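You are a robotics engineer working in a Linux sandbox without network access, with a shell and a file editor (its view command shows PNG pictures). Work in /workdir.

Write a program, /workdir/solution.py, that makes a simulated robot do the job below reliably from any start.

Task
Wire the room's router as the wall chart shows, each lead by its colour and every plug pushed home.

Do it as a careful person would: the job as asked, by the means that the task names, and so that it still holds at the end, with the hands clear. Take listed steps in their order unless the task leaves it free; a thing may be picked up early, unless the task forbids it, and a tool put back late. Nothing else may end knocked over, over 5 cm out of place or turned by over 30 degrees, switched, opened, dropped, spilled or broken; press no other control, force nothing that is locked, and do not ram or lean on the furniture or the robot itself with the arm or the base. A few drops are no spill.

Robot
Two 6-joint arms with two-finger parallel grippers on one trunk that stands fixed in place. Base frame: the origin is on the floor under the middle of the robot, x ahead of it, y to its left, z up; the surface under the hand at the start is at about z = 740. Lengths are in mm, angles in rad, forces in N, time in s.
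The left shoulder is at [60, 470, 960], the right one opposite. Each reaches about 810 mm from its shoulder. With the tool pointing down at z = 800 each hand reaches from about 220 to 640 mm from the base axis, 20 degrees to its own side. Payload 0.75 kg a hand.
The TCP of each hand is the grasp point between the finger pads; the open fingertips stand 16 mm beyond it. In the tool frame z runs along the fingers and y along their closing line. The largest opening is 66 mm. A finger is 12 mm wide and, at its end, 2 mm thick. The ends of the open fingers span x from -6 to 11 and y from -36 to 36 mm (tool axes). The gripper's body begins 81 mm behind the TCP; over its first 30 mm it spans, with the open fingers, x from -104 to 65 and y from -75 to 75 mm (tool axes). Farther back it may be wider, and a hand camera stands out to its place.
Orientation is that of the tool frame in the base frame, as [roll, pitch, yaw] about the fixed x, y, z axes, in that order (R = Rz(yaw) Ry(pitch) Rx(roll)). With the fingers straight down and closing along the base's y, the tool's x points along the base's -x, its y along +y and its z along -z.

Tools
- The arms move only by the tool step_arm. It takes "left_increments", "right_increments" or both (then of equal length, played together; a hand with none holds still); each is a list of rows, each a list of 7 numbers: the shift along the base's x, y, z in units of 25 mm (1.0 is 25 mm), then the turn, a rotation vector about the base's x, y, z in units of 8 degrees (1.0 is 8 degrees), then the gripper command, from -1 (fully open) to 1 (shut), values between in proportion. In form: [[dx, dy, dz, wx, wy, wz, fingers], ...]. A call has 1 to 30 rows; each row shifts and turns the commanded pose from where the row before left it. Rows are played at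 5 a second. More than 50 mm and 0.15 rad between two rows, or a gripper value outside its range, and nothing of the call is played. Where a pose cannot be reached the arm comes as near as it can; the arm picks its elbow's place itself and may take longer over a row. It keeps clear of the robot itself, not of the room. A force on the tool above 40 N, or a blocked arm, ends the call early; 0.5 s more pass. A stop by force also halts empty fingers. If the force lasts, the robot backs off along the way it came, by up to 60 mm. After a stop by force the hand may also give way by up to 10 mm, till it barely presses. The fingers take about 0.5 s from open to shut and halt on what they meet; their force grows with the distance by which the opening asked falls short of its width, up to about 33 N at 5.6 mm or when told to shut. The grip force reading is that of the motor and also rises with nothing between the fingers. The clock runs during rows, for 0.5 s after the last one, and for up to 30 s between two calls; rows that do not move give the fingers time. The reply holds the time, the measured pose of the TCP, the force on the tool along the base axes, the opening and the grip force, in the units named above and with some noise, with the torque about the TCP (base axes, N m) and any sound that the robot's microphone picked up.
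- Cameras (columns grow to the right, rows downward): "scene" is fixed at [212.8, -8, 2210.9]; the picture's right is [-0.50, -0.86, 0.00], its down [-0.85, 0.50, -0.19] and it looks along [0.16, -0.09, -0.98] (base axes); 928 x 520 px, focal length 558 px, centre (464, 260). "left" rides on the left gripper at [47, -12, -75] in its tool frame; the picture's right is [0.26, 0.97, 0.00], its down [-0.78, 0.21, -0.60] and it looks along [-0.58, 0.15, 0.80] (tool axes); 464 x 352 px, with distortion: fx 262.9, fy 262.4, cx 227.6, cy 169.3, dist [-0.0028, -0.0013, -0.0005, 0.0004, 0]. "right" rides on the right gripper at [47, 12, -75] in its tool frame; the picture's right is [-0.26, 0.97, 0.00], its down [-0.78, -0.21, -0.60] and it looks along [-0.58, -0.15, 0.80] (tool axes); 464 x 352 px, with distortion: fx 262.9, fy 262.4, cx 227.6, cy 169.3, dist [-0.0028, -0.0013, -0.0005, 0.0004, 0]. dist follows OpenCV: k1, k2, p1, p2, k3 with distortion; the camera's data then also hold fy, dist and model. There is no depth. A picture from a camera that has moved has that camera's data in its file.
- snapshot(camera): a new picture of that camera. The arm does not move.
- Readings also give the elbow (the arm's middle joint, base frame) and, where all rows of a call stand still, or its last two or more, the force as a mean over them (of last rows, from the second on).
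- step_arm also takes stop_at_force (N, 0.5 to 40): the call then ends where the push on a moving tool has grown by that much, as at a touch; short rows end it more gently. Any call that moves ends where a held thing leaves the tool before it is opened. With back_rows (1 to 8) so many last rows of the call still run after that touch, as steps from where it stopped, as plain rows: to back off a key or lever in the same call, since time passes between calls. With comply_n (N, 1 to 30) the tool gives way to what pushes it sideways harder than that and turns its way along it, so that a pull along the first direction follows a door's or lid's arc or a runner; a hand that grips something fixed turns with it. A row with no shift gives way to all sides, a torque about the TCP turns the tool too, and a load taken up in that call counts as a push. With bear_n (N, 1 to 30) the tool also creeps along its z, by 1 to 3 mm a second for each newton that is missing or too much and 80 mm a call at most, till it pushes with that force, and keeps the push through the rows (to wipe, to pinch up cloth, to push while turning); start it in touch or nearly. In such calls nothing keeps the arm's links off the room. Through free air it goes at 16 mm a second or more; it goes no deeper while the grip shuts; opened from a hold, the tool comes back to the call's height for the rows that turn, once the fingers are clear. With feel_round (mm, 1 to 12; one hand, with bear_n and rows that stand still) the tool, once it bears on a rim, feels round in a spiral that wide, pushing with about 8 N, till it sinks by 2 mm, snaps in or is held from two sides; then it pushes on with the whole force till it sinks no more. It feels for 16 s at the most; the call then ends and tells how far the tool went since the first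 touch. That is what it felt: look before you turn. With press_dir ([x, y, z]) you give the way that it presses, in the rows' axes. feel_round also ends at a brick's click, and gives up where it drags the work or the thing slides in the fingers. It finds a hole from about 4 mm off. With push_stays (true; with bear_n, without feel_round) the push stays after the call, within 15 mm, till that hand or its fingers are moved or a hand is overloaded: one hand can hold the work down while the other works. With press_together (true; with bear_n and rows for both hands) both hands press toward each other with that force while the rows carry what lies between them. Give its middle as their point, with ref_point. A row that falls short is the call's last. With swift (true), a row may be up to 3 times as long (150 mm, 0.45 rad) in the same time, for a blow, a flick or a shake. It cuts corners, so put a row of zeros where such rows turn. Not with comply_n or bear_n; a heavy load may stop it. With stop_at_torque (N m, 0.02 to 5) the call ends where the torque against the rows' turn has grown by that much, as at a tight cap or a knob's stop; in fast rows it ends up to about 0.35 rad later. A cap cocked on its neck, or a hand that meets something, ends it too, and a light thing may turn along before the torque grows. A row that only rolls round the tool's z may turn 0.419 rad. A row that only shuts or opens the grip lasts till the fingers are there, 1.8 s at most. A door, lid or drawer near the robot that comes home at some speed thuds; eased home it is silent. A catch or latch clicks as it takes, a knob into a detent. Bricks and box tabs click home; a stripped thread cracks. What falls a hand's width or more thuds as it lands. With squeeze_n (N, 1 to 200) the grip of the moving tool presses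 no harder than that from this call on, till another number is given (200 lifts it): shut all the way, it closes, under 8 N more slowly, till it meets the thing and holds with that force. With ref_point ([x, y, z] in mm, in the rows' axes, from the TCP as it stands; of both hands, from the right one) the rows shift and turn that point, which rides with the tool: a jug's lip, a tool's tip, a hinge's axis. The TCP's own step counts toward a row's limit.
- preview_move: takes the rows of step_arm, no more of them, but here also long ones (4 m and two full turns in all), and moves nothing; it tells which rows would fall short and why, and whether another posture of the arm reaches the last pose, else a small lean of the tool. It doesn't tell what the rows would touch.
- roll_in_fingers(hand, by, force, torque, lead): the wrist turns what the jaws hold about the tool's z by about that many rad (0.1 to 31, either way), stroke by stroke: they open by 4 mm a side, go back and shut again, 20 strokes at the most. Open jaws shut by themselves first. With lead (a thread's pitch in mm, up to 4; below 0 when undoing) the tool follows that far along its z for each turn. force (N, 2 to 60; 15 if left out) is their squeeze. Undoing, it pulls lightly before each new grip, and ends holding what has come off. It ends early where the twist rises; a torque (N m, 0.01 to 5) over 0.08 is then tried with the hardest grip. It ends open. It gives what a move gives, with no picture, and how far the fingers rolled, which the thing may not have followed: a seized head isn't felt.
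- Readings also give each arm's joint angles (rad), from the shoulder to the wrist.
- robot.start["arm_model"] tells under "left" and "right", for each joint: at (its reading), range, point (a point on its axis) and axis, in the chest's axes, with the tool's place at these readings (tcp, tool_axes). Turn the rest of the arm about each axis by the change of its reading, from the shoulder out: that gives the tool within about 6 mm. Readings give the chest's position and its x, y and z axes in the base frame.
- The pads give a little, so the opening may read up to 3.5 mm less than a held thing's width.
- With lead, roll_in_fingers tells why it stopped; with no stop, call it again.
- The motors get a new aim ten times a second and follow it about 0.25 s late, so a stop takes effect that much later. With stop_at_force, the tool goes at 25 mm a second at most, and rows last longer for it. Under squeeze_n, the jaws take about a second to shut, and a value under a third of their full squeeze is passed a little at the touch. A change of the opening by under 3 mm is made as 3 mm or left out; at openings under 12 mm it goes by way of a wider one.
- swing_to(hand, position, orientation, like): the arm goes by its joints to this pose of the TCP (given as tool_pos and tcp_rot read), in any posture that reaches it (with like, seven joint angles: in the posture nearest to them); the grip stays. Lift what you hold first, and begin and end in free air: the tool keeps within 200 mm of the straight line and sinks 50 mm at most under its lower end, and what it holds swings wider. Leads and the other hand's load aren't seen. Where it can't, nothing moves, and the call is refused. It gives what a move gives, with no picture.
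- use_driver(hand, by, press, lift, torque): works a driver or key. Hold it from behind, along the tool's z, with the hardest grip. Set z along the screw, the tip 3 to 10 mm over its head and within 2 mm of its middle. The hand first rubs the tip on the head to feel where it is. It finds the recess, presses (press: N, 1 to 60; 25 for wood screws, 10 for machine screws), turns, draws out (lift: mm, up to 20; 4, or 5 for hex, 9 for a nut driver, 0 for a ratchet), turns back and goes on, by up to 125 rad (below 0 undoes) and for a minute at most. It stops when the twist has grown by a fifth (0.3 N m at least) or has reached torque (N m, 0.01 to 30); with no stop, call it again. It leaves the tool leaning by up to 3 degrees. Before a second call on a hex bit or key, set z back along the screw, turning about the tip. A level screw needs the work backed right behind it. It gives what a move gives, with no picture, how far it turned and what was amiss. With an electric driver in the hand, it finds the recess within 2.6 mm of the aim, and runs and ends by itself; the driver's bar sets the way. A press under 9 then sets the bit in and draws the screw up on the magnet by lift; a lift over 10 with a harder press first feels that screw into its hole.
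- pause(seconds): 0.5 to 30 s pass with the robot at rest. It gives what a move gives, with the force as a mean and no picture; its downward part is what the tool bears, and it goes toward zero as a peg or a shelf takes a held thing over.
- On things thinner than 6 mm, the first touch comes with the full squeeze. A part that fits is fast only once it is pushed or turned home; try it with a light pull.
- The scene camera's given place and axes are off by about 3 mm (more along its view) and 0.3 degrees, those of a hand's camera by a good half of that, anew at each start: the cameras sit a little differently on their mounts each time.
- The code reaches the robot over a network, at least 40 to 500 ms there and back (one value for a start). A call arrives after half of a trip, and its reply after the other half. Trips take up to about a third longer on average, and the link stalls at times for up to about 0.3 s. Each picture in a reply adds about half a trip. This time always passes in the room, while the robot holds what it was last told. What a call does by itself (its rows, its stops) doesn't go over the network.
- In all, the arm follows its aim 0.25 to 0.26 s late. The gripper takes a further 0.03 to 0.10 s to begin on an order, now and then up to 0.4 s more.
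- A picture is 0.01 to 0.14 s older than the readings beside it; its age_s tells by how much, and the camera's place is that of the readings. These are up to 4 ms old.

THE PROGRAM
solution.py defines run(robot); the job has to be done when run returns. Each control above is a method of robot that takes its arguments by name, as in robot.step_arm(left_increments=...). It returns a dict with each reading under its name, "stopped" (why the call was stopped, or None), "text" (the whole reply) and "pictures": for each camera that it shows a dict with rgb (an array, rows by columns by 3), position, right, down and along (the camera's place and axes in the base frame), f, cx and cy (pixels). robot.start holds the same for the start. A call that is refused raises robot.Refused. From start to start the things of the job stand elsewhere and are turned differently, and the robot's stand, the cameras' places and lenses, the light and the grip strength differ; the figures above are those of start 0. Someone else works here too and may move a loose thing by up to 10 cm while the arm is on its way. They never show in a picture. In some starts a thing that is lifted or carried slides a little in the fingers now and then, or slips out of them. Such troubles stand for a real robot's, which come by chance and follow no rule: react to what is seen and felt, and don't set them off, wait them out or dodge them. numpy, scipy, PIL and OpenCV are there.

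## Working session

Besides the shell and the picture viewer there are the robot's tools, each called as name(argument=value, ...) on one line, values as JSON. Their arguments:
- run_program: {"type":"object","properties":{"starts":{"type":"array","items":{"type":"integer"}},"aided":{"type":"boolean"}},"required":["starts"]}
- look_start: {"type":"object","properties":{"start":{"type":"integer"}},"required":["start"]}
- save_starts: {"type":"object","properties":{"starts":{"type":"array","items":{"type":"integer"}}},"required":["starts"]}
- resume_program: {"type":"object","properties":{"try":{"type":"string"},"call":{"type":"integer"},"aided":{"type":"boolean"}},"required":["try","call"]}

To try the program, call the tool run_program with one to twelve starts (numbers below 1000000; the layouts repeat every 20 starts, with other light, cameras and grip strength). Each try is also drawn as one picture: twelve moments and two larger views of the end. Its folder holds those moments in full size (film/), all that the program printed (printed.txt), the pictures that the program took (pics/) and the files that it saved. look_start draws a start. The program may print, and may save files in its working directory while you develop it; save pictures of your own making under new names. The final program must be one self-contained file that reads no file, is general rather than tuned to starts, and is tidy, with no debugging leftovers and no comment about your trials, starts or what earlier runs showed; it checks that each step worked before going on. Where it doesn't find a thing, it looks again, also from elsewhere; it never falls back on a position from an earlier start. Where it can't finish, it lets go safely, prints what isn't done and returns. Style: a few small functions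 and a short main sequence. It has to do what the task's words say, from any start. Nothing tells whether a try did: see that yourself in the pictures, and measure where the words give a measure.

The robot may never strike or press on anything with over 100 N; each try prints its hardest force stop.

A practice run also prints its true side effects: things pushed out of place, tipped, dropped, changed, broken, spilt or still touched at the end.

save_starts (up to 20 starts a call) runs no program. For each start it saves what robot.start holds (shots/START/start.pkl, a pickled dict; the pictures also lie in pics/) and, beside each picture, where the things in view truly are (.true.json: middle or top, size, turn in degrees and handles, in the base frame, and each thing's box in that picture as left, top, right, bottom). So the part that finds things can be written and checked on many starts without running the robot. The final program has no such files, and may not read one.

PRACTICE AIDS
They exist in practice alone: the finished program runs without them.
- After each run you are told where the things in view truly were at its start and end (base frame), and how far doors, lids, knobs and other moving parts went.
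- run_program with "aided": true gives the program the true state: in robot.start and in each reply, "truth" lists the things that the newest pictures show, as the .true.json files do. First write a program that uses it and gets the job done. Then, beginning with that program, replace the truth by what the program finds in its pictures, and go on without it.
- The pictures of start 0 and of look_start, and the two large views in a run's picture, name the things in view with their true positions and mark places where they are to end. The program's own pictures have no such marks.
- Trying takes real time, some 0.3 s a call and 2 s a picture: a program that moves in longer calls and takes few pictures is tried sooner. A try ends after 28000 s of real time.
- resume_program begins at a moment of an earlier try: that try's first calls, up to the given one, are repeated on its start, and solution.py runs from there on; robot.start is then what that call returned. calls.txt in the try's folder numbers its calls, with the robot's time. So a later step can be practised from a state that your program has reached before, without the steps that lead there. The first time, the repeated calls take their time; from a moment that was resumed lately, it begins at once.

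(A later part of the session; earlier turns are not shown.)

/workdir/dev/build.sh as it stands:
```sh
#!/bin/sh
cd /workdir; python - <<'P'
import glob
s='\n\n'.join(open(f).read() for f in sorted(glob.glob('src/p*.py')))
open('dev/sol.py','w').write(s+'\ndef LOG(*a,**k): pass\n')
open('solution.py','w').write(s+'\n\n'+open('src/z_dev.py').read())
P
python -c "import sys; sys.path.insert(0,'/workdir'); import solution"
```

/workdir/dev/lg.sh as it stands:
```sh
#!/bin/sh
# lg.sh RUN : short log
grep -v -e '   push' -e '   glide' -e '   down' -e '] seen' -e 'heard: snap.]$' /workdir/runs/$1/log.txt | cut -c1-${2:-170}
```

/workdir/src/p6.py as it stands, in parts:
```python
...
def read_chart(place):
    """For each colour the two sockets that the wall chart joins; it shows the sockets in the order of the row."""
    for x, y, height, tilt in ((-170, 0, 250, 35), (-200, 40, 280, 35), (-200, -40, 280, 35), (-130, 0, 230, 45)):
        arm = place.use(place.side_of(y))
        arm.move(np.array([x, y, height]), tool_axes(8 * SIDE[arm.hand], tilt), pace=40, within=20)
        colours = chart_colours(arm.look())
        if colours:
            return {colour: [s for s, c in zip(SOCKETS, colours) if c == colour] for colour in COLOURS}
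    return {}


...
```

```bash
cd /workdir; cat src/p7*.py
```

```text
# ---------------------------------------------------------------- planning

End = namedtuple("End", "plug socket goal anchor side")  # goal: a y; anchor: the other plug's place; side: 1 if left

SPAN = 320  # the farthest that the two plugs of a lead are laid apart
TILTS = (20, 25, 15, 30, 10, 35, 5, 40, 0, -10)
ANYWHERE = (TABLE_RIGHT + 45, TABLE_LEFT - 45)  # stretches of the table, from one y to another
FAR_LEFT, BESIDE_FAR_LEFT = (285, ANYWHERE[1]), (-10, 216)


def strain(end, spot):
    """By how much the lead would be too taut, or crossed, with this end at the spot."""
    return max(distance(spot, end.anchor) - SPAN, 0) + max(50 - end.side * (spot[1] - end.anchor[1]), 0)


def grasps(arm, plug, clutter, alongs):
    """Ways to take the plug, those first whose fingers come down clear of other leads."""
    nose = turn(2, np.radians(plug.heading))[:, 0]
    crowd = {a: clutter.share(plug.colour, plug.place + a * nose, plug.heading, 8, 18) for a in alongs}
    ways = [Grasp(arm, plug, along, tilt) for along in sorted(alongs, key=lambda a: crowd[a] + 0.01 * alongs.index(a))
            for tilt in TILTS]
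    return [grasp for grasp in ways if grasp.can_take()]


def plan_insertion(place, ends, clutter):
    """A grasp that takes a loose plug straight to its socket."""
    for end in ends:
        home = home_of(end.plug.colour, end.socket)
        if end.goal == end.socket.y and strain(end, home) == 0:
            for grasp in grasps(place.side_of(end.goal), end.plug, clutter, (-3, -8, 2)):
                if all(grasp.can_hold_at(home + offset) for offset in (0 * X, -45 * X, 50 * Z - 45 * X)):
                    return grasp, end.socket
    return None


def plan_carry(place, ends, clutter):
    """The grasp, free spot and heading that bring one plug nearest to its goal without straining the lead."""
    def cost(end, spot):
        arm = place.side_of(end.goal)
        beyond = SIDE[arm.hand] * (spot[1] + arm.calibration.origin[1]) < 5 + 0.4 * (spot[0] + 150)
        return abs(spot[1] - end.goal) + 0.2 * abs(spot[0] + 90) + 150 * (beyond and abs(spot[1] - end.goal) > 40)

    options = []
    for end in ends:
        now = cost(end, end.plug.place) + 60 * (strain(end, end.goal * Y) == 0)
        for spot in grid(np.array([-110, sum(ANYWHERE) / 2, LYING_HEIGHT]), Y, X, np.ptp(ANYWHERE) / 2, 50, 10).reshape(-1, 3):
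            heading = np.clip(0.15 * (spot[1] - end.plug.place[1]), -30, 30)
            if strain(end, spot) < 30:
                crowd = clutter.share(end.plug.colour, spot, heading, 30, 20)
                options.append((cost(end, spot) + 1200 * crowd + 10 * strain(end, spot) - now, end, spot, heading))
    able = {(end.side, arm): grasps(arm, end.plug, clutter, (-3, -8, 2)) or grasps(arm, end.plug, clutter, (-20, -32))
            for end in ends for arm in place.arms.values()}
    for _, end, spot, heading in sorted(options, key=lambda option: option[0]):
        for arm in sorted(place.arms.values(), key=lambda arm: arm is not place.side_of(spot[1])):
            if SIDE[arm.hand] * (spot[1] + arm.calibration.origin[1]) > -110:
                for grasp in able[end.side, arm]:
                    if grasp.can_hold_at(spot, heading) and grasp.can_hold_at(spot + CARRY_HEIGHT * Z, heading):
                        return grasp, spot, heading
    raise Setback(f"the {ends[0].plug.colour} lead lies out of reach")


def bare_spot(grasp, socket, clutter):
    """The freest spot before a socket where the held plug can be set down."""
    spots = grid(np.array([-85, socket.y, LYING_HEIGHT]), Y, X, 30, 40, 10).reshape(-1, 3)
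    return min([spot for spot in spots if grasp.can_hold_at(spot)] or [spots[len(spots) // 2]],
               key=lambda spot: 1500 * clutter.share(grasp.colour, spot, 0, 30, 14) + distance(spot, [-60, socket.y, 0]))


def locate(place, colour, count, views=()):
    """So many loose plugs of a lead, from left to right, and the views that it took to find them."""
    around = place.last_seen[colour]
    searches = ([(min(around), max(around), 0)] if around else []) + [(*ANYWHERE, tilt) for tilt in (0, -15, 8)]
    plugs, new, views = [], views, list(views)
    while True:
        plugs = distinct(plugs + [plug for view in new for plug in find_plugs(view, [colour], place.hidden())])
        LOG("seen", colour, len(new), [(p.place[:2].round(), p.heading, round(p.score, 2)) for p in plugs])
        if not searches or len(plugs) >= count and plugs[count - 1].score > 0.68:
            break
        new = place.survey(*searches.pop(0))
        views += new
    if len(plugs) < count:
        raise Setback(f"a {colour} plug is not to be seen")
    plugs = sorted(plugs[:count], key=lambda plug: -plug.place[1])
    place.last_seen[colour] = [plug.place[1] for plug in plugs]
    return plugs, views


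def plan_parting(order, plugs, clutter):
    """The end to be moved if a lead holds down one that comes before it in the order of work."""
    courses = {colour: clutter.trace(plugs[colour]) for colour in order}
    crossings = clutter.crossings(courses)
    LOG("CROSS", [round(np.linalg.norm(np.diff(k, axis=0), axis=1).sum()) for k in courses.values()], [(*c[:3], np.round(c.shares, 2).tolist()) for c in crossings])
    for later, earlier in combinations(order[::-1], 2):
        between = [crossing for crossing in crossings if {crossing.upper, crossing.lower} == {later, earlier}]
        if not sum(crossing.sense for crossing in between if crossing.upper == later):
            continue
        if sum(crossing.sense for crossing in between if crossing.upper == earlier):
            # They are hooked: the plug of the one that is on top where they first cross jumps over the other.
            first = min(between, key=lambda crossing: sum(min(share, 1 - share) for share in crossing.shares))
            own, other = (round(share) for share in first.shares)
            colour, way = first.upper, -first.sense * (-1) ** (own + other)
            beyond = way * plugs[first.lower][other].place[1] + 60
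        else:
            # The upper one steps aside, its far plug first if the near one needs the room.
            colour, way = later, 1 if courses[later][:, 1].mean() > courses[earlier][:, 1].mean() else -1
            own = int(way > 0)
            beyond = max((way * courses[earlier][:, 1]).max() + 35, way * plugs[colour][own].place[1] + 50)
            if way * plugs[colour][1 - own].place[1] < min(beyond + 55, 360):
                own, beyond = 1 - own, beyond + 90
        plug = plugs[colour][own]
        goal = np.clip(way * max(beyond, way * plug.place[1] + 50), *ANYWHERE)
        return End(plug, None, goal, plugs[colour][1 - own].place, 1 - 2 * own)
    return None


def loose_ends(place, colour, plugs, stretch):
    """The ends of a lead that are not yet plugged in or, if their socket is outside the stretch, laid within it."""
    sockets = place.wiring[colour]
    loose = dict(zip([socket for socket in sockets if socket not in place.plugged], plugs))
    ends = []
    for socket, other, side in zip(sockets, sockets[::-1], (1, -1)):
        if socket in loose:
            goal = float(np.clip(socket.y, stretch[0] + 35 * (1 + side), stretch[1] - 35 * (1 - side)))
            anchor = loose[other].place if other in loose else home_of(colour, other)
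            ends.append(End(loose[socket], socket, goal, anchor, side))
    waiting = [end.goal != end.socket.y and stretch[0] - 35 < end.plug.place[1] < stretch[1] + 25 for end in ends]
    return [] if all(waiting) else ends


# ---------------------------------------------------------------- the job

def pick(place, grasp):
    """Looks at a plug once more from nearby and takes it."""
    arm, plug = place.use(grasp.arm), grasp.plug
    LOG("PLAN", plug.colour, arm.hand, plug.place[:2], plug.heading, grasp.along, grasp.tilt)
    arm.move(*grasp.watch_pose())
    view = arm.look()
    headings = plug.heading + np.arange(-12, 13, 1.5)
    near = fit_plug(view, plug.colour, evidence(view, place.hidden())[plug.colour], plug.place, headings, 0.6, 12, 0.002)
    LOG("watch", near.place - plug.place, near.heading - plug.heading, round(near.score, 2), round(plug.score, 2))
    if near.score < 0.55 * plug.score:
        raise Setback(f"the {plug.colour} plug is no longer where it was")
    place.last_seen[plug.colour].remove(plug.place[1])
    clasp(grasp, near)


def plug_in(place, grasp, socket, clutter):
    """Puts a plug home. It tips in the grip when it is carried, so it is first settled before the socket."""
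    spot = bare_spot(grasp, socket, clutter)
    pick(place, grasp)
    LOG("   -> ", socket, spot)
    carry(grasp, spot)
    for tries in (3, len(SEARCH)):
        settle(grasp, spot)
        place.plugged[socket] = grasp.colour
        if insert(grasp, socket, SEARCH[:tries]):
            return let_go(grasp.arm)
    raise Setback(f"the {grasp.colour} plug does not find the {socket.word} socket of the {socket.device}")


def check_seat(place, socket):
    """Looks whether a plug is home. One that may not be is pushed again; one that is not there is struck off."""
    colour, arm = place.plugged[socket], place.use(place.side_of(socket.y))
    home = Plug(colour, home_of(colour, socket), 0, 1)
    ways = [Grasp(arm, home, -3, tilt) for tilt in sorted(TILTS, key=lambda tilt: abs(tilt - 14))]
    grasp = next((way for way in ways if way.can_take()), ways[0])
    arm.move(*grasp.watch_pose())
    view = arm.look()
    maps = colour_maps(view)[colour], view.clear()
    seated = fit_plug(view, colour, maps, home.place, [0], 0.5, 4)
    anyhow = fit_plug(view, colour, maps, home.place - 4 * X, np.arange(-18, 19, 3), 0.5, 10)
    LOG("seat", socket.device, socket.word, grasp.tilt, seated.place - home.place, round(seated.score, 2), anyhow.place - home.place, anyhow.heading, round(anyhow.score, 2))
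    if max(seated.score, anyhow.score) < 0.3:
        del place.plugged[socket]
    elif seated.score > max(0.4, anyhow.score - 0.05) and distance(seated.place, home.place) < 2.5:
        place.checked.add(socket)
    else:
        del place.plugged[socket]
        clasp(grasp, anyhow if anyhow.score > 0.6 else home)
        place.plugged[socket] = colour
        if not push_home(grasp, home.place) and arm.held(grasp.nose())[0] > grasp.shape.nose - 2.5:
            place.checked.add(socket)
        let_go(arm)


def shift(place, grasp, spot, heading):
    """Lays a plug down elsewhere."""
    pick(place, grasp)
    LOG("   -> ", spot, round(heading))
    place.last_seen[grasp.colour].append(spot[1])
    carry(grasp, spot, heading)
    come_down(grasp, spot, heading)
    let_go(grasp.arm)


def untangle(place, order):
    """Makes one move to free a lead from under another; tells whether there was one that needed it."""
    views, plugs = place.survey(*ANYWHERE, -15), {}
    for colour in order:
        plugs[colour], views = locate(place, colour, 2, views)
    clutter = Clutter(views, [])
    end = plan_parting(order, plugs, clutter)
    if end:
        LOG("PART", end)
        shift(place, *plan_carry(place, [end], clutter))
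    return bool(end)


def advance(place, colour, stretch=ANYWHERE):
    """Walks a lead on by one plug, which goes in if its socket is within the stretch; tells whether it had to."""
    for socket in place.wiring[colour]:
        if socket in place.plugged and socket not in place.checked:
            check_seat(place, socket)
            return True
    free = [socket for socket in place.wiring[colour] if socket not in place.plugged]
    if not free:
        return False
    plugs, views = locate(place, colour, len(free))
    ends = loose_ends(place, colour, plugs, stretch)
    if not ends:
        return False
    wanted = [np.clip(end.goal, end.anchor[1] - SPAN, end.anchor[1] + SPAN) for end in ends] + place.last_seen[colour]
    clutter = Clutter(views + place.survey(min(wanted), max(wanted), beside=views), place.hidden())
    insertion = plan_insertion(place, ends, clutter)
    if insertion:
        plug_in(place, *insertion, clutter)
    else:
        shift(place, *plan_carry(place, ends, clutter))
    return True


def free_hand(arm):
    """Lays down whatever the hand still holds, clear of the devices, and lifts the hand."""
    if arm.opening < OPEN:
        arm.relax()
        here, axes = arm.pose()
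        if arm.opening == 0 and arm.width > 1:
            spot = np.array([min(here[0], -85), here[1], here[2]])
            arm.move(spot, axes, pace=10)
            arm.move(np.r_[spot[:2], 7 - (axes @ PAD)[2]], axes, pace=8, within=5)
        let_go(arm)


def repeat(rounds, step, place, *details):
    """Repeats a step, also after setbacks, until it finds nothing more to do or the rounds are used up."""
    for left in range(rounds, -3, -1):
        try:
            for arm in place.arms.values():
                free_hand(arm)
            if left <= 0 or not step(place, *details):
                return
        except Setback as setback:
            print(setback)


def order_of_work(place):
    """The leads that must cross to the right, those of the left half and those of the right half; nearest first."""
    plugs = distinct([plug for view in place.survey(*ANYWHERE, -15) for plug in find_plugs(view, COLOURS)])
    way = {}
    for colour, sockets in place.wiring.items():
        lying = [plug.place[1] for plug in plugs if plug.colour == colour][:2]
        way[colour] = np.mean([socket.y for socket in sockets]) - np.mean(lying or [0])
    leads = sorted(place.wiring, key=lambda colour: abs(way[colour]))
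    left = [colour for colour in leads if place.wiring[colour][0].y > 0]
    crossing = [colour for colour in leads if colour not in left and way[colour] < -200]
    return crossing, left, [colour for colour in leads if colour not in left + crossing]


def wire(place):
    """Plugs in all leads, in an order in which none has to come out from under another."""
    crossing, left, right = order_of_work(place)
    repeat(8, untangle, place, crossing + left + right)
    for colour in crossing:
        repeat(12, advance, place, colour, FAR_LEFT)
        repeat(4, untangle, place, crossing + left + right)
    for colour in left:
        LOG("WALK", colour)
        repeat(20, advance, place, colour, BESIDE_FAR_LEFT if crossing else ANYWHERE)
    for colour in right + crossing + left:
        LOG("WALK", colour)
        repeat(20, advance, place, colour)
    place.checked.clear()
    for colour in place.wiring:
        repeat(12, advance, place, colour)


def run(robot):
    place = Workplace(robot)
    for arm in place.arms.values():
        if not find_bearings(place.use(arm)):
            return print("not done: the devices were not found")
        LOG(arm.hand, arm.calibration.origin, np.degrees(arm.calibration.offsets), arm.calibration.mount_shift)
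    place.wiring = read_chart(place)
    if not place.wiring:
        return print("not done: the wall chart could not be read")
    wire(place)
    for arm in place.arms.values():
        rest(arm)
    for colour, sockets in place.wiring.items():
        for socket in set(sockets) - place.checked:
            print(f"not done: the {colour} plug is not home in the {socket.word} socket of the {socket.device}")
```

```bash
cd /workdir; sed -i 's/tool_axes(8 \* SIDE\[arm.hand\], tilt)/tool_axes(-8 * SIDE[arm.hand], tilt)/' src/p6.py; grep -n "SIDE\[arm.hand\], tilt" src/p6.py; sh dev/build.sh
```

```text
57:        arm.move(np.array([x, y, height]), tool_axes(-8 * SIDE[arm.hand], tilt), pace=40, within=20)
```

run_program(starts=[20,27,37,38], aided=true)

```text
start 20: the program ran to its end; ended at 1120 s after 610 calls; force stops 0; side effects: none; picture: runs/018_start20/film.png
truly, at the start (base frame, mm): blue lead middle [309.0, -274.0, 744.0]; blue plug middle [446.0, -223.0, 747.0], turned -88.0 degrees; blue plug middle [419.0, -339.0, 747.0], turned -92.0 degrees; black lead middle [329.0, -70.0, 743.0]; black plug middle [457.0, -27.0, 747.0], turned -98.0 degrees; black plug middle [441.0, -146.0, 747.0], turned -98.0 degrees; green lead middle [362.0, 180.0, 743.0]; green plug middle [492.0, 225.0, 747.0], turned -97.0 degrees; green plug middle [478.0, 106.0, 747.0], turned -97.0 degrees; yellow lead middle [282.0, -398.0, 744.0]; yellow plug middle [405.0, -388.0, 747.0], turned -116.0 degrees; yellow plug middle [388.0, -503.0, 747.0], turned -115.0 degrees
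truly, at the end (base frame, mm): blue lead middle [402.0, 49.0, 755.0]; blue plug middle [511.0, 180.0, 769.0], turned -90.0 degrees; blue plug middle [511.0, -81.0, 768.0], turned -90.0 degrees; black lead middle [393.0, -43.0, 752.0]; black plug middle [510.0, 50.0, 768.0], turned -90.0 degrees; black plug middle [510.0, -137.0, 768.0], turned -90.0 degrees; green lead middle [392.0, -285.0, 752.0]; green plug middle [511.0, -193.0, 768.0], turned -90.0 degrees; green plug middle [511.0, -380.0, 768.0], turned -90.0 degrees; yellow lead middle [405.0, -386.0, 752.0]; yellow plug middle [511.0, -249.0, 768.0], turned -90.0 degrees; yellow plug middle [511.0, -525.0, 768.0], turned -91.0 degrees
snaps 8 pokes 9 plans 13 prints 0 exc 0 calls 610

start 27: the program ran to its end; ended at 1782 s after 909 calls; force stops 0; side effects: none; picture: runs/018_start27/film.png
truly, at the start (base frame, mm): blue lead middle [295.0, -171.0, 743.0]; blue plug middle [407.0, -92.0, 747.0], turned -81.0 degrees; blue plug middle [426.0, -210.0, 747.0], turned -81.0 degrees; black lead middle [311.0, 43.0, 744.0]; black plug middle [418.0, 119.0, 747.0], turned -84.0 degrees; black plug middle [444.0, 1.0, 747.0], turned -83.0 degrees; green lead middle [266.0, 156.0, 743.0]; green plug middle [403.0, 167.0, 747.0], turned -112.0 degrees; green plug middle [356.0, 52.0, 747.0], turned -111.0 degrees; yellow lead middle [359.0, -446.0, 743.0]; yellow plug middle [454.0, -347.0, 747.0], turned -70.0 degrees; yellow plug middle [495.0, -459.0, 747.0], turned -70.0 degrees
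truly, at the end (base frame, mm): blue lead middle [402.0, 148.0, 754.0]; blue plug middle [512.0, 280.0, 768.0], turned -90.0 degrees; blue plug middle [511.0, 19.0, 768.0], turned -90.0 degrees; black lead middle [393.0, 55.0, 751.0]; black plug middle [509.0, 150.0, 768.0], turned -90.0 degrees; black plug middle [509.0, -37.0, 767.0], turned -89.0 degrees; green lead middle [392.0, -185.0, 753.0]; green plug middle [511.0, -93.0, 768.0], turned -90.0 degrees; green plug middle [511.0, -280.0, 768.0], turned -90.0 degrees; yellow lead middle [405.0, -287.0, 752.0]; yellow plug middle [511.0, -150.0, 768.0], turned -90.0 degrees; yellow plug middle [511.0, -425.0, 768.0], turned -90.0 degrees
snaps 8 pokes 10 plans 18 prints 1 exc 0 calls 909

start 37: the program ran to its end; ended at 1545 s after 819 calls; force stops 0; side effects: none; picture: runs/018_start37/film.png
truly, at the start (base frame, mm): blue lead middle [336.0, -28.0, 745.0]; blue plug middle [468.0, -42.0, 747.0], turned -120.0 degrees; blue plug middle [408.0, -146.0, 747.0], turned -120.0 degrees; black lead middle [285.0, 114.0, 743.0]; black plug middle [420.0, 127.0, 747.0], turned -110.0 degrees; black plug middle [378.0, 15.0, 747.0], turned -110.0 degrees; green lead middle [299.0, 380.0, 743.0]; green plug middle [435.0, 399.0, 747.0], turned -108.0 degrees; green plug middle [398.0, 285.0, 747.0], turned -108.0 degrees; yellow lead middle [350.0, -157.0, 743.0]; yellow plug middle [486.0, -176.0, 747.0], turned -124.0 degrees; yellow plug middle [420.0, -276.0, 747.0], turned -124.0 degrees
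truly, at the end (base frame, mm): blue lead middle [403.0, 202.0, 755.0]; blue plug middle [512.0, 330.0, 767.0], turned -90.0 degrees; blue plug middle [511.0, 69.0, 768.0], turned -90.0 degrees; black lead middle [393.0, 107.0, 752.0]; black plug middle [509.0, 200.0, 768.0], turned -90.0 degrees; black plug middle [510.0, 13.0, 768.0], turned -90.0 degrees; green lead middle [392.0, -135.0, 753.0]; green plug middle [511.0, -43.0, 768.0], turned -90.0 degrees; green plug middle [511.0, -230.0, 768.0], turned -91.0 degrees; yellow lead middle [405.0, -238.0, 752.0]; yellow plug middle [511.0, -99.0, 768.0], turned -90.0 degrees; yellow plug middle [511.0, -375.0, 768.0], turned -90.0 degrees
snaps 8 pokes 11 plans 18 prints 1 exc 0 calls 819

start 38: the program ran to its end; ended at 1204 s after 692 calls; force stops 0; side effects: none; picture: runs/018_start38/film.png
truly, at the start (base frame, mm): blue lead middle [278.0, -218.0, 744.0]; blue plug middle [399.0, -141.0, 747.0], turned -79.0 degrees; blue plug middle [401.0, -261.0, 747.0], turned -81.0 degrees; black lead middle [287.0, -14.0, 743.0]; black plug middle [398.0, 65.0, 747.0], turned -81.0 degrees; black plug middle [417.0, -54.0, 747.0], turned -81.0 degrees; green lead middle [302.0, 239.0, 743.0]; green plug middle [438.0, 258.0, 747.0], turned -108.0 degrees; green plug middle [401.0, 144.0, 747.0], turned -108.0 degrees; yellow lead middle [277.0, -348.0, 744.0]; yellow plug middle [402.0, -338.0, 747.0], turned -120.0 degrees; yellow plug middle [373.0, -465.0, 747.0], turned -117.0 degrees
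truly, at the end (base frame, mm): blue lead middle [402.0, 148.0, 754.0]; blue plug middle [512.0, 280.0, 768.0], turned -90.0 degrees; blue plug middle [511.0, 19.0, 768.0], turned -90.0 degrees; black lead middle [393.0, 55.0, 751.0]; black plug middle [509.0, 150.0, 768.0], turned -90.0 degrees; black plug middle [509.0, -38.0, 767.0], turned -88.0 degrees; green lead middle [392.0, -185.0, 752.0]; green plug middle [511.0, -93.0, 768.0], turned -90.0 degrees; green plug middle [511.0, -280.0, 768.0], turned -90.0 degrees; yellow lead middle [405.0, -287.0, 752.0]; yellow plug middle [511.0, -149.0, 768.0], turned -90.0 degrees; yellow plug middle [511.0, -425.0, 768.0], turned -90.0 degrees
snaps 8 pokes 8 plans 17 prints 0 exc 0 calls 692
```

```bash
cd /workdir; for s in 27 37; do echo == $s; sh dev/lg.sh 018_start$s 150 | grep -e PRINT -e PART -e CROSS -e chart -e WALK -e PLAN -e pushed -e '   -> ' -e TEXT; done
```

```text
== 27
[21 36] chart [(('blue', 'black', 'blue', 'black', 'green', 'yellow', 'green', 'yellow'), 38)]
[56 99] CROSS [459, 460, 461, 462] [('black', 'green', -1, [0.37, 0.76])]
[56 99] PART End(plug=Plug(colour='black', place=([-80.3,  65.3,   7. ]), heading=6, score=0.8597224354743958), socket=None, goal=-7.456691570525535, 
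[57 113] PLAN black right [-80.3  65.3] 6 -3 20
[65 129]    ->  [-70.   -2.5   7. ] -10
[91 171] CROSS [458, 459, 462, 463] [('black', 'green', -1, [0.33, 0.81])]
[91 171] PART End(plug=Plug(colour='black', place=([-105.3,  183.4,    7. ]), heading=12, score=0.8920456171035767), socket=None, goal=82.543308429474
[91 171] PLAN black left [-105.3  183.4] 12 -3 20
[98 196]    ->  [-90.   87.5   7. ] -14
[131 250] CROSS [458, 461, 462, 462] []
[139 276] PLAN green left [-122.3  232.2] -22 -3 20
[146 289]    ->  [-90.  357.5   7. ] 19
[163 318] PLAN green left [-170.   117.3] -20 -3 20
[170 334]    ->  [-90.  287.5   7. ] 26
[258 492] CROSS [462, 391, 462, 463] [('black', 'green', -1, [0.41, 0.78])]
[258 492] PART End(plug=Plug(colour='black', place=([-49.9, 274.8,   7. ]), heading=164, score=0.6356678605079651), socket=None, goal=188.703492440160
[258 492] PRINT the black lead lies out of reach
[336 657] CROSS [459, 468, 462, 462] [('black', 'green', -1, [0.52, 0.78])]
[336 657] PART End(plug=Plug(colour='black', place=([ 25.8, 259.9,   7. ]), heading=-8, score=0.6487457156181335), socket=None, goal=188.7953011251958
[336 657] PLAN black left [ 25.8 259.9] -8 -32 20
[343 695]    ->  [-90.  187.5   7. ] -11
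[369 738] CROSS [459, 460, 460, 463] []
[369 738] WALK black
[376 762] PLAN black left [-87.3 186.4] -12 -3 20
[383 777]    ->  Socket(device='power supply', word='DC', y=215) [-65. 215.   7.]
[415 833] PLAN black right [-85.8  39.5] -20 -3 20
[422 848]    ->  Socket(device='router', word='DC', y=28) [-65.  28.   7.]
[449 897] WALK blue
[461 919] PLAN blue right [-118.5  -27.4] 8 -3 35
[468 934]    ->  [-90.  167.5   7. ] 29
[488 976] PLAN blue right [ -95.2 -138.2] -40 -3 20
[495 990]    ->  [-90.   87.5   7. ] 30
[514 1028] PLAN blue left [-89.8  87.4] 30 -3 20
[523 1045]    ->  Socket(device='router', word='NET', y=84) [-65.  84.   7.]
[545 1089] TEXT ['stopped in row 11 (left hand): the arm was blocked; the commanded pose is now the measured one']
[546 1092] TEXT ['stopped in row 12 (left hand): the arm was blocked; the commanded pose is now the measured one']
[546 1092] pushed 27 [ 9.  -0.8 -0.7] [ 4.3 -5.4  4.3] []
[559 1113] pushed 14 [ 0.7 -2.2 -1.3] [-10.5   7.8   0.9] []
[574 1143] TEXT ['stopped in row 11 (left hand): the arm was blocked; the commanded pose is now the measured one']
[575 1146] TEXT ['heard: snap', 'stopped in row 12 (left hand): the arm was blocked; the commanded pose is now the measured one']
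[585 1160] WALK yellow
[596 1179] PLAN yellow right [ -71.7 -282.5] 20 -3 15
[603 1193]    ->  Socket(device='router', word='TV', y=-84) [-65. -84.   7.]
[637 1256] PLAN yellow right [ -37.1 -371.4] -42 2 20
[644 1271]    ->  Socket(device='TV receiver', word='TV', y=-360) [ -85. -360.    7.]
[672 1320] WALK green
[685 1344] PLAN green left [-86.5 287.3] 24 -3 20
[693 1358]    ->  [-100.    37.5    7. ] -30
[716 1404] PLAN green left [-88.1 349.9] 40 -3 20
[723 1416]    ->  [-130.    97.5    7. ] -30
[742 1456] PLAN green right [-99.3  46.7] -8 2 20
[749 1471]    ->  [ -90.  -212.5    7. ] -30
[769 1513] PLAN green right [-114.4   92.7] 38 -3 20
[777 1530]    ->  Socket(device='router', word='AP', y=-28) [-65. -28.   7.]
[808 1584] PLAN green right [ -90.5 -211.6] -30 -3 20
[816 1599]    ->  Socket(device='access point', word='AP', y=-215) [ -55. -215.    7.]
[844 1649] WALK black
[844 1649] WALK blue
[853 1663] PLAN blue left [-90.4 168.4] 14 -3 20
[860 1677]    ->  Socket(device='data outlet', word='NET', y=345) [-65. 345.   7.]
== 37
[21 37] chart [(('blue', 'black', 'blue', 'black', 'green', 'yellow', 'green', 'yellow'), 37)]
[56 101] CROSS [464, 462, 462, 463] [('blue', 'black', -1, [0.38, 0.84]), ('blue', 'yellow', 1, [0.74, 0.44])]
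[56 101] PART End(plug=Plug(colour='blue', place=([-118.2, -129.7,    7. ]), heading=-30, score=0.8795727491378784), socket=None, goal=-179.7070487069
[57 118] PLAN blue right [-118.2 -129.7] -30 -3 20
[66 135]    ->  [ -90.  -182.5    7. ] -8
[92 176] CROSS [462, 466, 462, 462] [('blue', 'black', -1, [0.3, 0.93]), ('blue', 'yellow', 1, [0.64, 0.48])]
[92 176] PART End(plug=Plug(colour='blue', place=([-56.9, -27.3,   7. ]), heading=-20, score=0.8622434139251709), socket=None, goal=-77.33700462423324
[93 192] PLAN blue right [-56.9 -27.3] -20 -3 20
[102 209]    ->  [-90.  -72.5   7. ] -7
[129 253] CROSS [462, 465, 461, 464] [('blue', 'yellow', 1, [0.64, 0.61])]
[151 298] CROSS [462, 462, 463, 464] [('blue', 'yellow', 1, [0.63, 0.61])]
[151 298] WALK black
[161 332] PLAN black left [-105.1  142.4] -20 -3 20
[168 345]    ->  Socket(device='power supply', word='DC', y=215) [-65. 215.   7.]
[201 409] PLAN black left [-152.7   11.6] -44 -3 20
[208 423]    ->  Socket(device='router', word='DC', y=28) [-65.  28.   7.]
[230 465] TEXT ['heard: snap', 'stopped in row 11 (left hand): the arm was blocked; the commanded pose is now the measured one']
[244 496] TEXT ['stopped in row 11 (left hand): the arm was blocked; the commanded pose is now the measured one']
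[245 499] TEXT ['stopped in row 12 (left hand): the arm was blocked; the commanded pose is now the measured one']
[245 499] pushed 27 [27.2 -0.5 -0.3] [-1.6  2.1  2.6] []
[249 506] WALK blue
[262 528] PLAN blue left [-90.5 -72.7] -10 -8 40
[269 542]    ->  [-90.  137.5   7. ] 30
[287 577] PLAN blue right [ -91.7 -176.5] -40 -3 20
[294 593]    ->  [-90.   77.5   7. ] 30
[313 632] PLAN blue left [-93.7 133.3] 26 -3 20
[320 644]    ->  [-160.   227.5    7. ] 14
[335 669] PLAN blue left [-90.8  79.8] 14 -3 20
[343 688]    ->  Socket(device='router', word='NET', y=84) [-65.  74.   7.]
[375 745] WALK yellow
[384 762] PLAN yellow right [ -40.5 -160.1] -32 -3 20
[391 776]    ->  Socket(device='router', word='TV', y=-84) [-65. -84.   7.]
[411 810] pushed 14 [ 0.2  2.2 -1.1] [-6.9 -3.1  0.9] []
[424 830] pushed 14 [1.2 0.2 0.2] [-8.8 -5.   3.8] []
[450 870] PLAN yellow right [-106.2 -260. ] -28 -3 15
[457 883]    ->  Socket(device='TV receiver', word='TV', y=-360) [ -45. -350.    7.]
[468 903] PRINT the yellow plug does not sit well between the fingers
[494 945] PLAN yellow right [ -78.7 -370.5] -48 -3 15
[502 959]    ->  Socket(device='TV receiver', word='TV', y=-360) [ -45. -350.    7.]
[530 1008] WALK green
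[543 1031] PLAN green left [-127.8  300.4] -18 -3 10
[551 1045]    ->  [-130.   107.5    7. ] -29
[572 1086] PLAN green left [-88.4 405.2] 32 -3 20
[579 1098]    ->  [-90.  157.5   7. ] -30
[599 1139] PLAN green left [-128.4  107.5] -32 -3 25
[606 1153]    ->  [-150.   -92.5    7. ] -30
[630 1198] PLAN green left [-84.  150.5] 10 -3 20
[637 1212]    ->  [-90.  -32.5   7. ] -27
[653 1244] PLAN green right [-89.1 -31.9] -32 -3 20
[660 1258]    ->  Socket(device='router', word='AP', y=-28) [-55. -28.   7.]
[695 1317] PLAN green right [-146.9 -103.5] -16 -3 20
[702 1331]    ->  Socket(device='access point', word='AP', y=-215) [ -65. -215.    7.]
[729 1377] WALK black
[729 1377] WALK blue
[738 1389] PLAN blue left [-157.2  231.8] 32 -3 20
[745 1402]    ->  Socket(device='data outlet', word='NET', y=345) [-45. 335.   7.]
[765 1437] pushed 14 [ 1.5 -1.9 -2. ] [-7.2  1.1  3.5] []
[813 1530] TEXT ['stopped in row 11 (left hand): the arm was blocked; the commanded pose is now the measured one']
[814 1533] TEXT ['stopped in row 12 (left hand): the arm was blocked; the commanded pose is now the measured one']
[814 1533] pushed 27 [25.8 -0.5  0.1] [ 2.2 -1.8  3.1] []
```

run_program(starts=[36,26,34,33,31,29,21,22], aided=true)

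```text
start 36: the program ran to its end; ended at 1131 s after 676 calls; force stops 0; side effects: none; picture: runs/019_start36/film.png
truly, at the start (base frame, mm): blue lead middle [304.0, -274.0, 743.0]; blue plug middle [388.0, -165.0, 747.0], turned -63.0 degrees; blue plug middle [442.0, -272.0, 747.0], turned -63.0 degrees; black lead middle [390.0, 6.0, 743.0]; black plug middle [524.0, -14.0, 747.0], turned -124.0 degrees; black plug middle [457.0, -114.0, 747.0], turned -126.0 degrees; green lead middle [309.0, -16.0, 744.0]; green plug middle [387.0, 99.0, 747.0], turned -58.0 degrees; green plug middle [442.0, -1.0, 747.0], turned -58.0 degrees; yellow lead middle [320.0, -454.0, 743.0]; yellow plug middle [447.0, -403.0, 747.0], turned -94.0 degrees; yellow plug middle [438.0, -523.0, 747.0], turned -94.0 degrees
truly, at the end (base frame, mm): blue lead middle [402.0, 48.0, 755.0]; blue plug middle [511.0, 180.0, 768.0], turned -90.0 degrees; blue plug middle [511.0, -81.0, 768.0], turned -90.0 degrees; black lead middle [393.0, -44.0, 752.0]; black plug middle [509.0, 50.0, 768.0], turned -90.0 degrees; black plug middle [510.0, -137.0, 768.0], turned -90.0 degrees; green lead middle [392.0, -285.0, 753.0]; green plug middle [512.0, -193.0, 768.0], turned -90.0 degrees; green plug middle [511.0, -380.0, 768.0], turned -90.0 degrees; yellow lead middle [404.0, -385.0, 752.0]; yellow plug middle [512.0, -249.0, 768.0], turned -90.0 degrees; yellow plug middle [511.0, -524.0, 768.0], turned -92.0 degrees
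snaps 8 pokes 8 plans 16 prints 1 exc 0 calls 676

start 26: the program ran to its end; ended at 1217 s after 691 calls; force stops 0; side effects: none; picture: runs/019_start26/film.png
truly, at the start (base frame, mm): blue lead middle [305.0, -139.0, 743.0]; blue plug middle [422.0, -67.0, 747.0], turned -84.0 degrees; blue plug middle [434.0, -186.0, 747.0], turned -84.0 degrees; black lead middle [283.0, 174.0, 743.0]; black plug middle [416.0, 202.0, 747.0], turned -104.0 degrees; black plug middle [387.0, 86.0, 747.0], turned -104.0 degrees; green lead middle [368.0, 167.0, 744.0]; green plug middle [443.0, 273.0, 747.0], turned -55.0 degrees; green plug middle [511.0, 175.0, 747.0], turned -55.0 degrees; yellow lead middle [349.0, -318.0, 743.0]; yellow plug middle [469.0, -252.0, 747.0], turned -87.0 degrees; yellow plug middle [475.0, -372.0, 747.0], turned -87.0 degrees
truly, at the end (base frame, mm): blue lead middle [402.0, 248.0, 755.0]; blue plug middle [512.0, 380.0, 768.0], turned -90.0 degrees; blue plug middle [511.0, 119.0, 768.0], turned -90.0 degrees; black lead middle [393.0, 155.0, 751.0]; black plug middle [510.0, 250.0, 768.0], turned -90.0 degrees; black plug middle [510.0, 63.0, 768.0], turned -90.0 degrees; green lead middle [393.0, -73.0, 753.0]; green plug middle [511.0, 7.0, 768.0], turned -90.0 degrees; green plug middle [511.0, -180.0, 768.0], turned -90.0 degrees; yellow lead middle [405.0, -188.0, 752.0]; yellow plug middle [511.0, -50.0, 768.0], turned -90.0 degrees; yellow plug middle [511.0, -325.0, 768.0], turned -90.0 degrees
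snaps 8 pokes 9 plans 16 prints 0 exc 0 calls 691

start 34: the program ran to its end; ended at 2550 s after 1313 calls; force stops 0; side effects: none; picture: runs/019_start34/film.png
truly, at the start (base frame, mm): blue lead middle [347.0, -228.0, 743.0]; blue plug middle [437.0, -123.0, 747.0], turned -67.0 degrees; blue plug middle [484.0, -234.0, 747.0], turned -67.0 degrees; black lead middle [273.0, 56.0, 743.0]; black plug middle [404.0, 88.0, 747.0], turned -102.0 degrees; black plug middle [379.0, -29.0, 747.0], turned -102.0 degrees; green lead middle [346.0, 73.0, 744.0]; green plug middle [431.0, 180.0, 747.0], turned -65.0 degrees; green plug middle [484.0, 72.0, 747.0], turned -64.0 degrees; yellow lead middle [298.0, -405.0, 743.0]; yellow plug middle [399.0, -312.0, 747.0], turned -73.0 degrees; yellow plug middle [434.0, -426.0, 747.0], turned -73.0 degrees
truly, at the end (base frame, mm): blue lead middle [440.0, 109.0, 755.0]; blue plug middle [512.0, 280.0, 768.0], turned -90.0 degrees; blue plug middle [511.0, 19.0, 768.0], turned -91.0 degrees; black lead middle [385.0, -12.0, 749.0]; black plug middle [482.0, -29.0, 747.0], turned -134.0 degrees; black plug middle [509.0, -37.0, 769.0], turned -91.0 degrees; green lead middle [425.0, -132.0, 757.0]; green plug middle [511.0, -93.0, 768.0], turned -91.0 degrees; green plug middle [510.0, -279.0, 767.0], turned -94.0 degrees; yellow lead middle [405.0, -287.0, 751.0]; yellow plug middle [511.0, -150.0, 768.0], turned -90.0 degrees; yellow plug middle [511.0, -425.0, 768.0], turned -92.0 degrees
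snaps 9 pokes 11 plans 26 prints 11 exc 0 calls 1313

start 33: the program ran to its end; ended at 1401 s after 790 calls; force stops 0; side effects: none; picture: runs/019_start33/film.png
truly, at the start (base frame, mm): blue lead middle [371.0, -211.0, 744.0]; blue plug middle [462.0, -102.0, 747.0], turned -62.0 degrees; blue plug middle [505.0, -215.0, 747.0], turned -66.0 degrees; black lead middle [323.0, 1.0, 743.0]; black plug middle [442.0, 66.0, 747.0], turned -88.0 degrees; black plug middle [447.0, -54.0, 747.0], turned -88.0 degrees; green lead middle [356.0, 289.0, 743.0]; green plug middle [483.0, 342.0, 747.0], turned -93.0 degrees; green plug middle [476.0, 222.0, 747.0], turned -93.0 degrees; yellow lead middle [292.0, -195.0, 743.0]; yellow plug middle [423.0, -204.0, 747.0], turned -123.0 degrees; yellow plug middle [377.0, -307.0, 747.0], turned -116.0 degrees
truly, at the end (base frame, mm): blue lead middle [401.0, 148.0, 755.0]; blue plug middle [511.0, 280.0, 768.0], turned -90.0 degrees; blue plug middle [511.0, 19.0, 768.0], turned -90.0 degrees; black lead middle [393.0, 57.0, 752.0]; black plug middle [510.0, 150.0, 768.0], turned -90.0 degrees; black plug middle [509.0, -37.0, 768.0], turned -90.0 degrees; green lead middle [392.0, -189.0, 753.0]; green plug middle [511.0, -94.0, 768.0], turned -89.0 degrees; green plug middle [511.0, -280.0, 768.0], turned -90.0 degrees; yellow lead middle [404.0, -287.0, 753.0]; yellow plug middle [511.0, -150.0, 768.0], turned -90.0 degrees; yellow plug middle [510.0, -425.0, 768.0], turned -91.0 degrees
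snaps 8 pokes 14 plans 16 prints 2 exc 0 calls 790

start 31: the program ran to its end; ended at 989 s after 598 calls; force stops 0; side effects: none; picture: runs/019_start31/film.png
truly, at the start (base frame, mm): blue lead middle [304.0, -58.0, 744.0]; blue plug middle [418.0, 21.0, 747.0], turned -81.0 degrees; blue plug middle [435.0, -98.0, 747.0], turned -81.0 degrees; black lead middle [325.0, 7.0, 744.0]; black plug middle [442.0, 76.0, 747.0], turned -85.0 degrees; black plug middle [452.0, -44.0, 747.0], turned -85.0 degrees; green lead middle [256.0, 339.0, 743.0]; green plug middle [372.0, 412.0, 747.0], turned -84.0 degrees; green plug middle [385.0, 293.0, 747.0], turned -84.0 degrees; yellow lead middle [360.0, -168.0, 743.0]; yellow plug middle [494.0, -140.0, 747.0], turned -105.0 degrees; yellow plug middle [465.0, -257.0, 747.0], turned -105.0 degrees
truly, at the end (base frame, mm): blue lead middle [402.0, 249.0, 754.0]; blue plug middle [511.0, 380.0, 768.0], turned -90.0 degrees; blue plug middle [511.0, 119.0, 768.0], turned -90.0 degrees; black lead middle [393.0, 157.0, 751.0]; black plug middle [510.0, 250.0, 768.0], turned -90.0 degrees; black plug middle [510.0, 63.0, 768.0], turned -90.0 degrees; green lead middle [392.0, -86.0, 754.0]; green plug middle [511.0, 7.0, 768.0], turned -90.0 degrees; green plug middle [511.0, -180.0, 768.0], turned -90.0 degrees; yellow lead middle [405.0, -187.0, 752.0]; yellow plug middle [511.0, -49.0, 768.0], turned -90.0 degrees; yellow plug middle [511.0, -325.0, 768.0], turned -90.0 degrees
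snaps 8 pokes 8 plans 12 prints 0 exc 0 calls 598

start 29: the program ran to its end; ended at 1077 s after 646 calls; force stops 0; side effects: none; picture: runs/019_start29/film.png
truly, at the start (base frame, mm): blue lead middle [295.0, -191.0, 744.0]; blue plug middle [384.0, -87.0, 747.0], turned -66.0 degrees; blue plug middle [433.0, -197.0, 747.0], turned -67.0 degrees; black lead middle [345.0, -24.0, 743.0]; black plug middle [411.0, 92.0, 747.0], turned -54.0 degrees; black plug middle [481.0, -5.0, 747.0], turned -54.0 degrees; green lead middle [285.0, 279.0, 743.0]; green plug middle [421.0, 265.0, 747.0], turned -121.0 degrees; green plug middle [359.0, 163.0, 747.0], turned -121.0 degrees; yellow lead middle [380.0, -219.0, 743.0]; yellow plug middle [515.0, -196.0, 747.0], turned -106.0 degrees; yellow plug middle [481.0, -312.0, 747.0], turned -106.0 degrees
truly, at the end (base frame, mm): blue lead middle [402.0, 149.0, 754.0]; blue plug middle [512.0, 280.0, 768.0], turned -90.0 degrees; blue plug middle [511.0, 19.0, 768.0], turned -90.0 degrees; black lead middle [392.0, 58.0, 751.0]; black plug middle [510.0, 150.0, 768.0], turned -90.0 degrees; black plug middle [510.0, -37.0, 767.0], turned -89.0 degrees; green lead middle [392.0, -186.0, 752.0]; green plug middle [511.0, -93.0, 768.0], turned -90.0 degrees; green plug middle [511.0, -280.0, 768.0], turned -90.0 degrees; yellow lead middle [405.0, -287.0, 752.0]; yellow plug middle [511.0, -149.0, 768.0], turned -90.0 degrees; yellow plug middle [511.0, -425.0, 768.0], turned -90.0 degrees
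snaps 8 pokes 8 plans 15 prints 0 exc 0 calls 646

start 21: the program ran to its end; ended at 1352 s after 736 calls; force stops 0; side effects: none; picture: runs/019_start21/film.png
truly, at the start (base frame, mm): blue lead middle [313.0, -125.0, 743.0]; blue plug middle [417.0, -50.0, 747.0], turned -72.0 degrees; blue plug middle [453.0, -164.0, 747.0], turned -72.0 degrees; black lead middle [363.0, 163.0, 743.0]; black plug middle [497.0, 182.0, 747.0], turned -108.0 degrees; black plug middle [460.0, 68.0, 747.0], turned -108.0 degrees; green lead middle [259.0, 244.0, 744.0]; green plug middle [389.0, 287.0, 747.0], turned -97.0 degrees; green plug middle [375.0, 168.0, 747.0], turned -99.0 degrees; yellow lead middle [304.0, -308.0, 743.0]; yellow plug middle [378.0, -192.0, 747.0], turned -58.0 degrees; yellow plug middle [441.0, -293.0, 747.0], turned -58.0 degrees
truly, at the end (base frame, mm): blue lead middle [402.0, 260.0, 754.0]; blue plug middle [511.0, 380.0, 769.0], turned -90.0 degrees; blue plug middle [511.0, 119.0, 768.0], turned -90.0 degrees; black lead middle [393.0, 157.0, 751.0]; black plug middle [510.0, 250.0, 768.0], turned -90.0 degrees; black plug middle [510.0, 63.0, 768.0], turned -90.0 degrees; green lead middle [392.0, -85.0, 753.0]; green plug middle [511.0, 7.0, 768.0], turned -90.0 degrees; green plug middle [510.0, -180.0, 768.0], turned -90.0 degrees; yellow lead middle [405.0, -187.0, 752.0]; yellow plug middle [511.0, -49.0, 768.0], turned -90.0 degrees; yellow plug middle [511.0, -325.0, 768.0], turned -90.0 degrees
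snaps 8 pokes 10 plans 17 prints 1 exc 0 calls 736

start 22: the program ran to its end; ended at 1272 s after 791 calls; force stops 0; side effects: none; picture: runs/019_start22/film.png
truly, at the start (base frame, mm): blue lead middle [343.0, -210.0, 743.0]; blue plug middle [438.0, -111.0, 747.0], turned -70.0 degrees; blue plug middle [480.0, -223.0, 747.0], turned -70.0 degrees; black lead middle [367.0, 26.0, 743.0]; black plug middle [480.0, 100.0, 747.0], turned -86.0 degrees; black plug middle [495.0, -20.0, 747.0], turned -83.0 degrees; green lead middle [256.0, 135.0, 743.0]; green plug middle [376.0, 203.0, 747.0], turned -87.0 degrees; green plug middle [383.0, 80.0, 747.0], turned -89.0 degrees; yellow lead middle [367.0, -366.0, 743.0]; yellow plug middle [490.0, -306.0, 747.0], turned -90.0 degrees; yellow plug middle [490.0, -426.0, 747.0], turned -90.0 degrees
truly, at the end (base frame, mm): blue lead middle [402.0, 149.0, 755.0]; blue plug middle [511.0, 280.0, 769.0], turned -90.0 degrees; blue plug middle [511.0, 19.0, 768.0], turned -90.0 degrees; black lead middle [393.0, 55.0, 751.0]; black plug middle [510.0, 150.0, 768.0], turned -90.0 degrees; black plug middle [510.0, -37.0, 768.0], turned -90.0 degrees; green lead middle [392.0, -185.0, 752.0]; green plug middle [511.0, -93.0, 768.0], turned -90.0 degrees; green plug middle [511.0, -280.0, 768.0], turned -90.0 degrees; yellow lead middle [405.0, -286.0, 752.0]; yellow plug middle [511.0, -149.0, 768.0], turned -90.0 degrees; yellow plug middle [511.0, -425.0, 768.0], turned -90.0 degrees
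snaps 8 pokes 15 plans 16 prints 1 exc 0 calls 791
```

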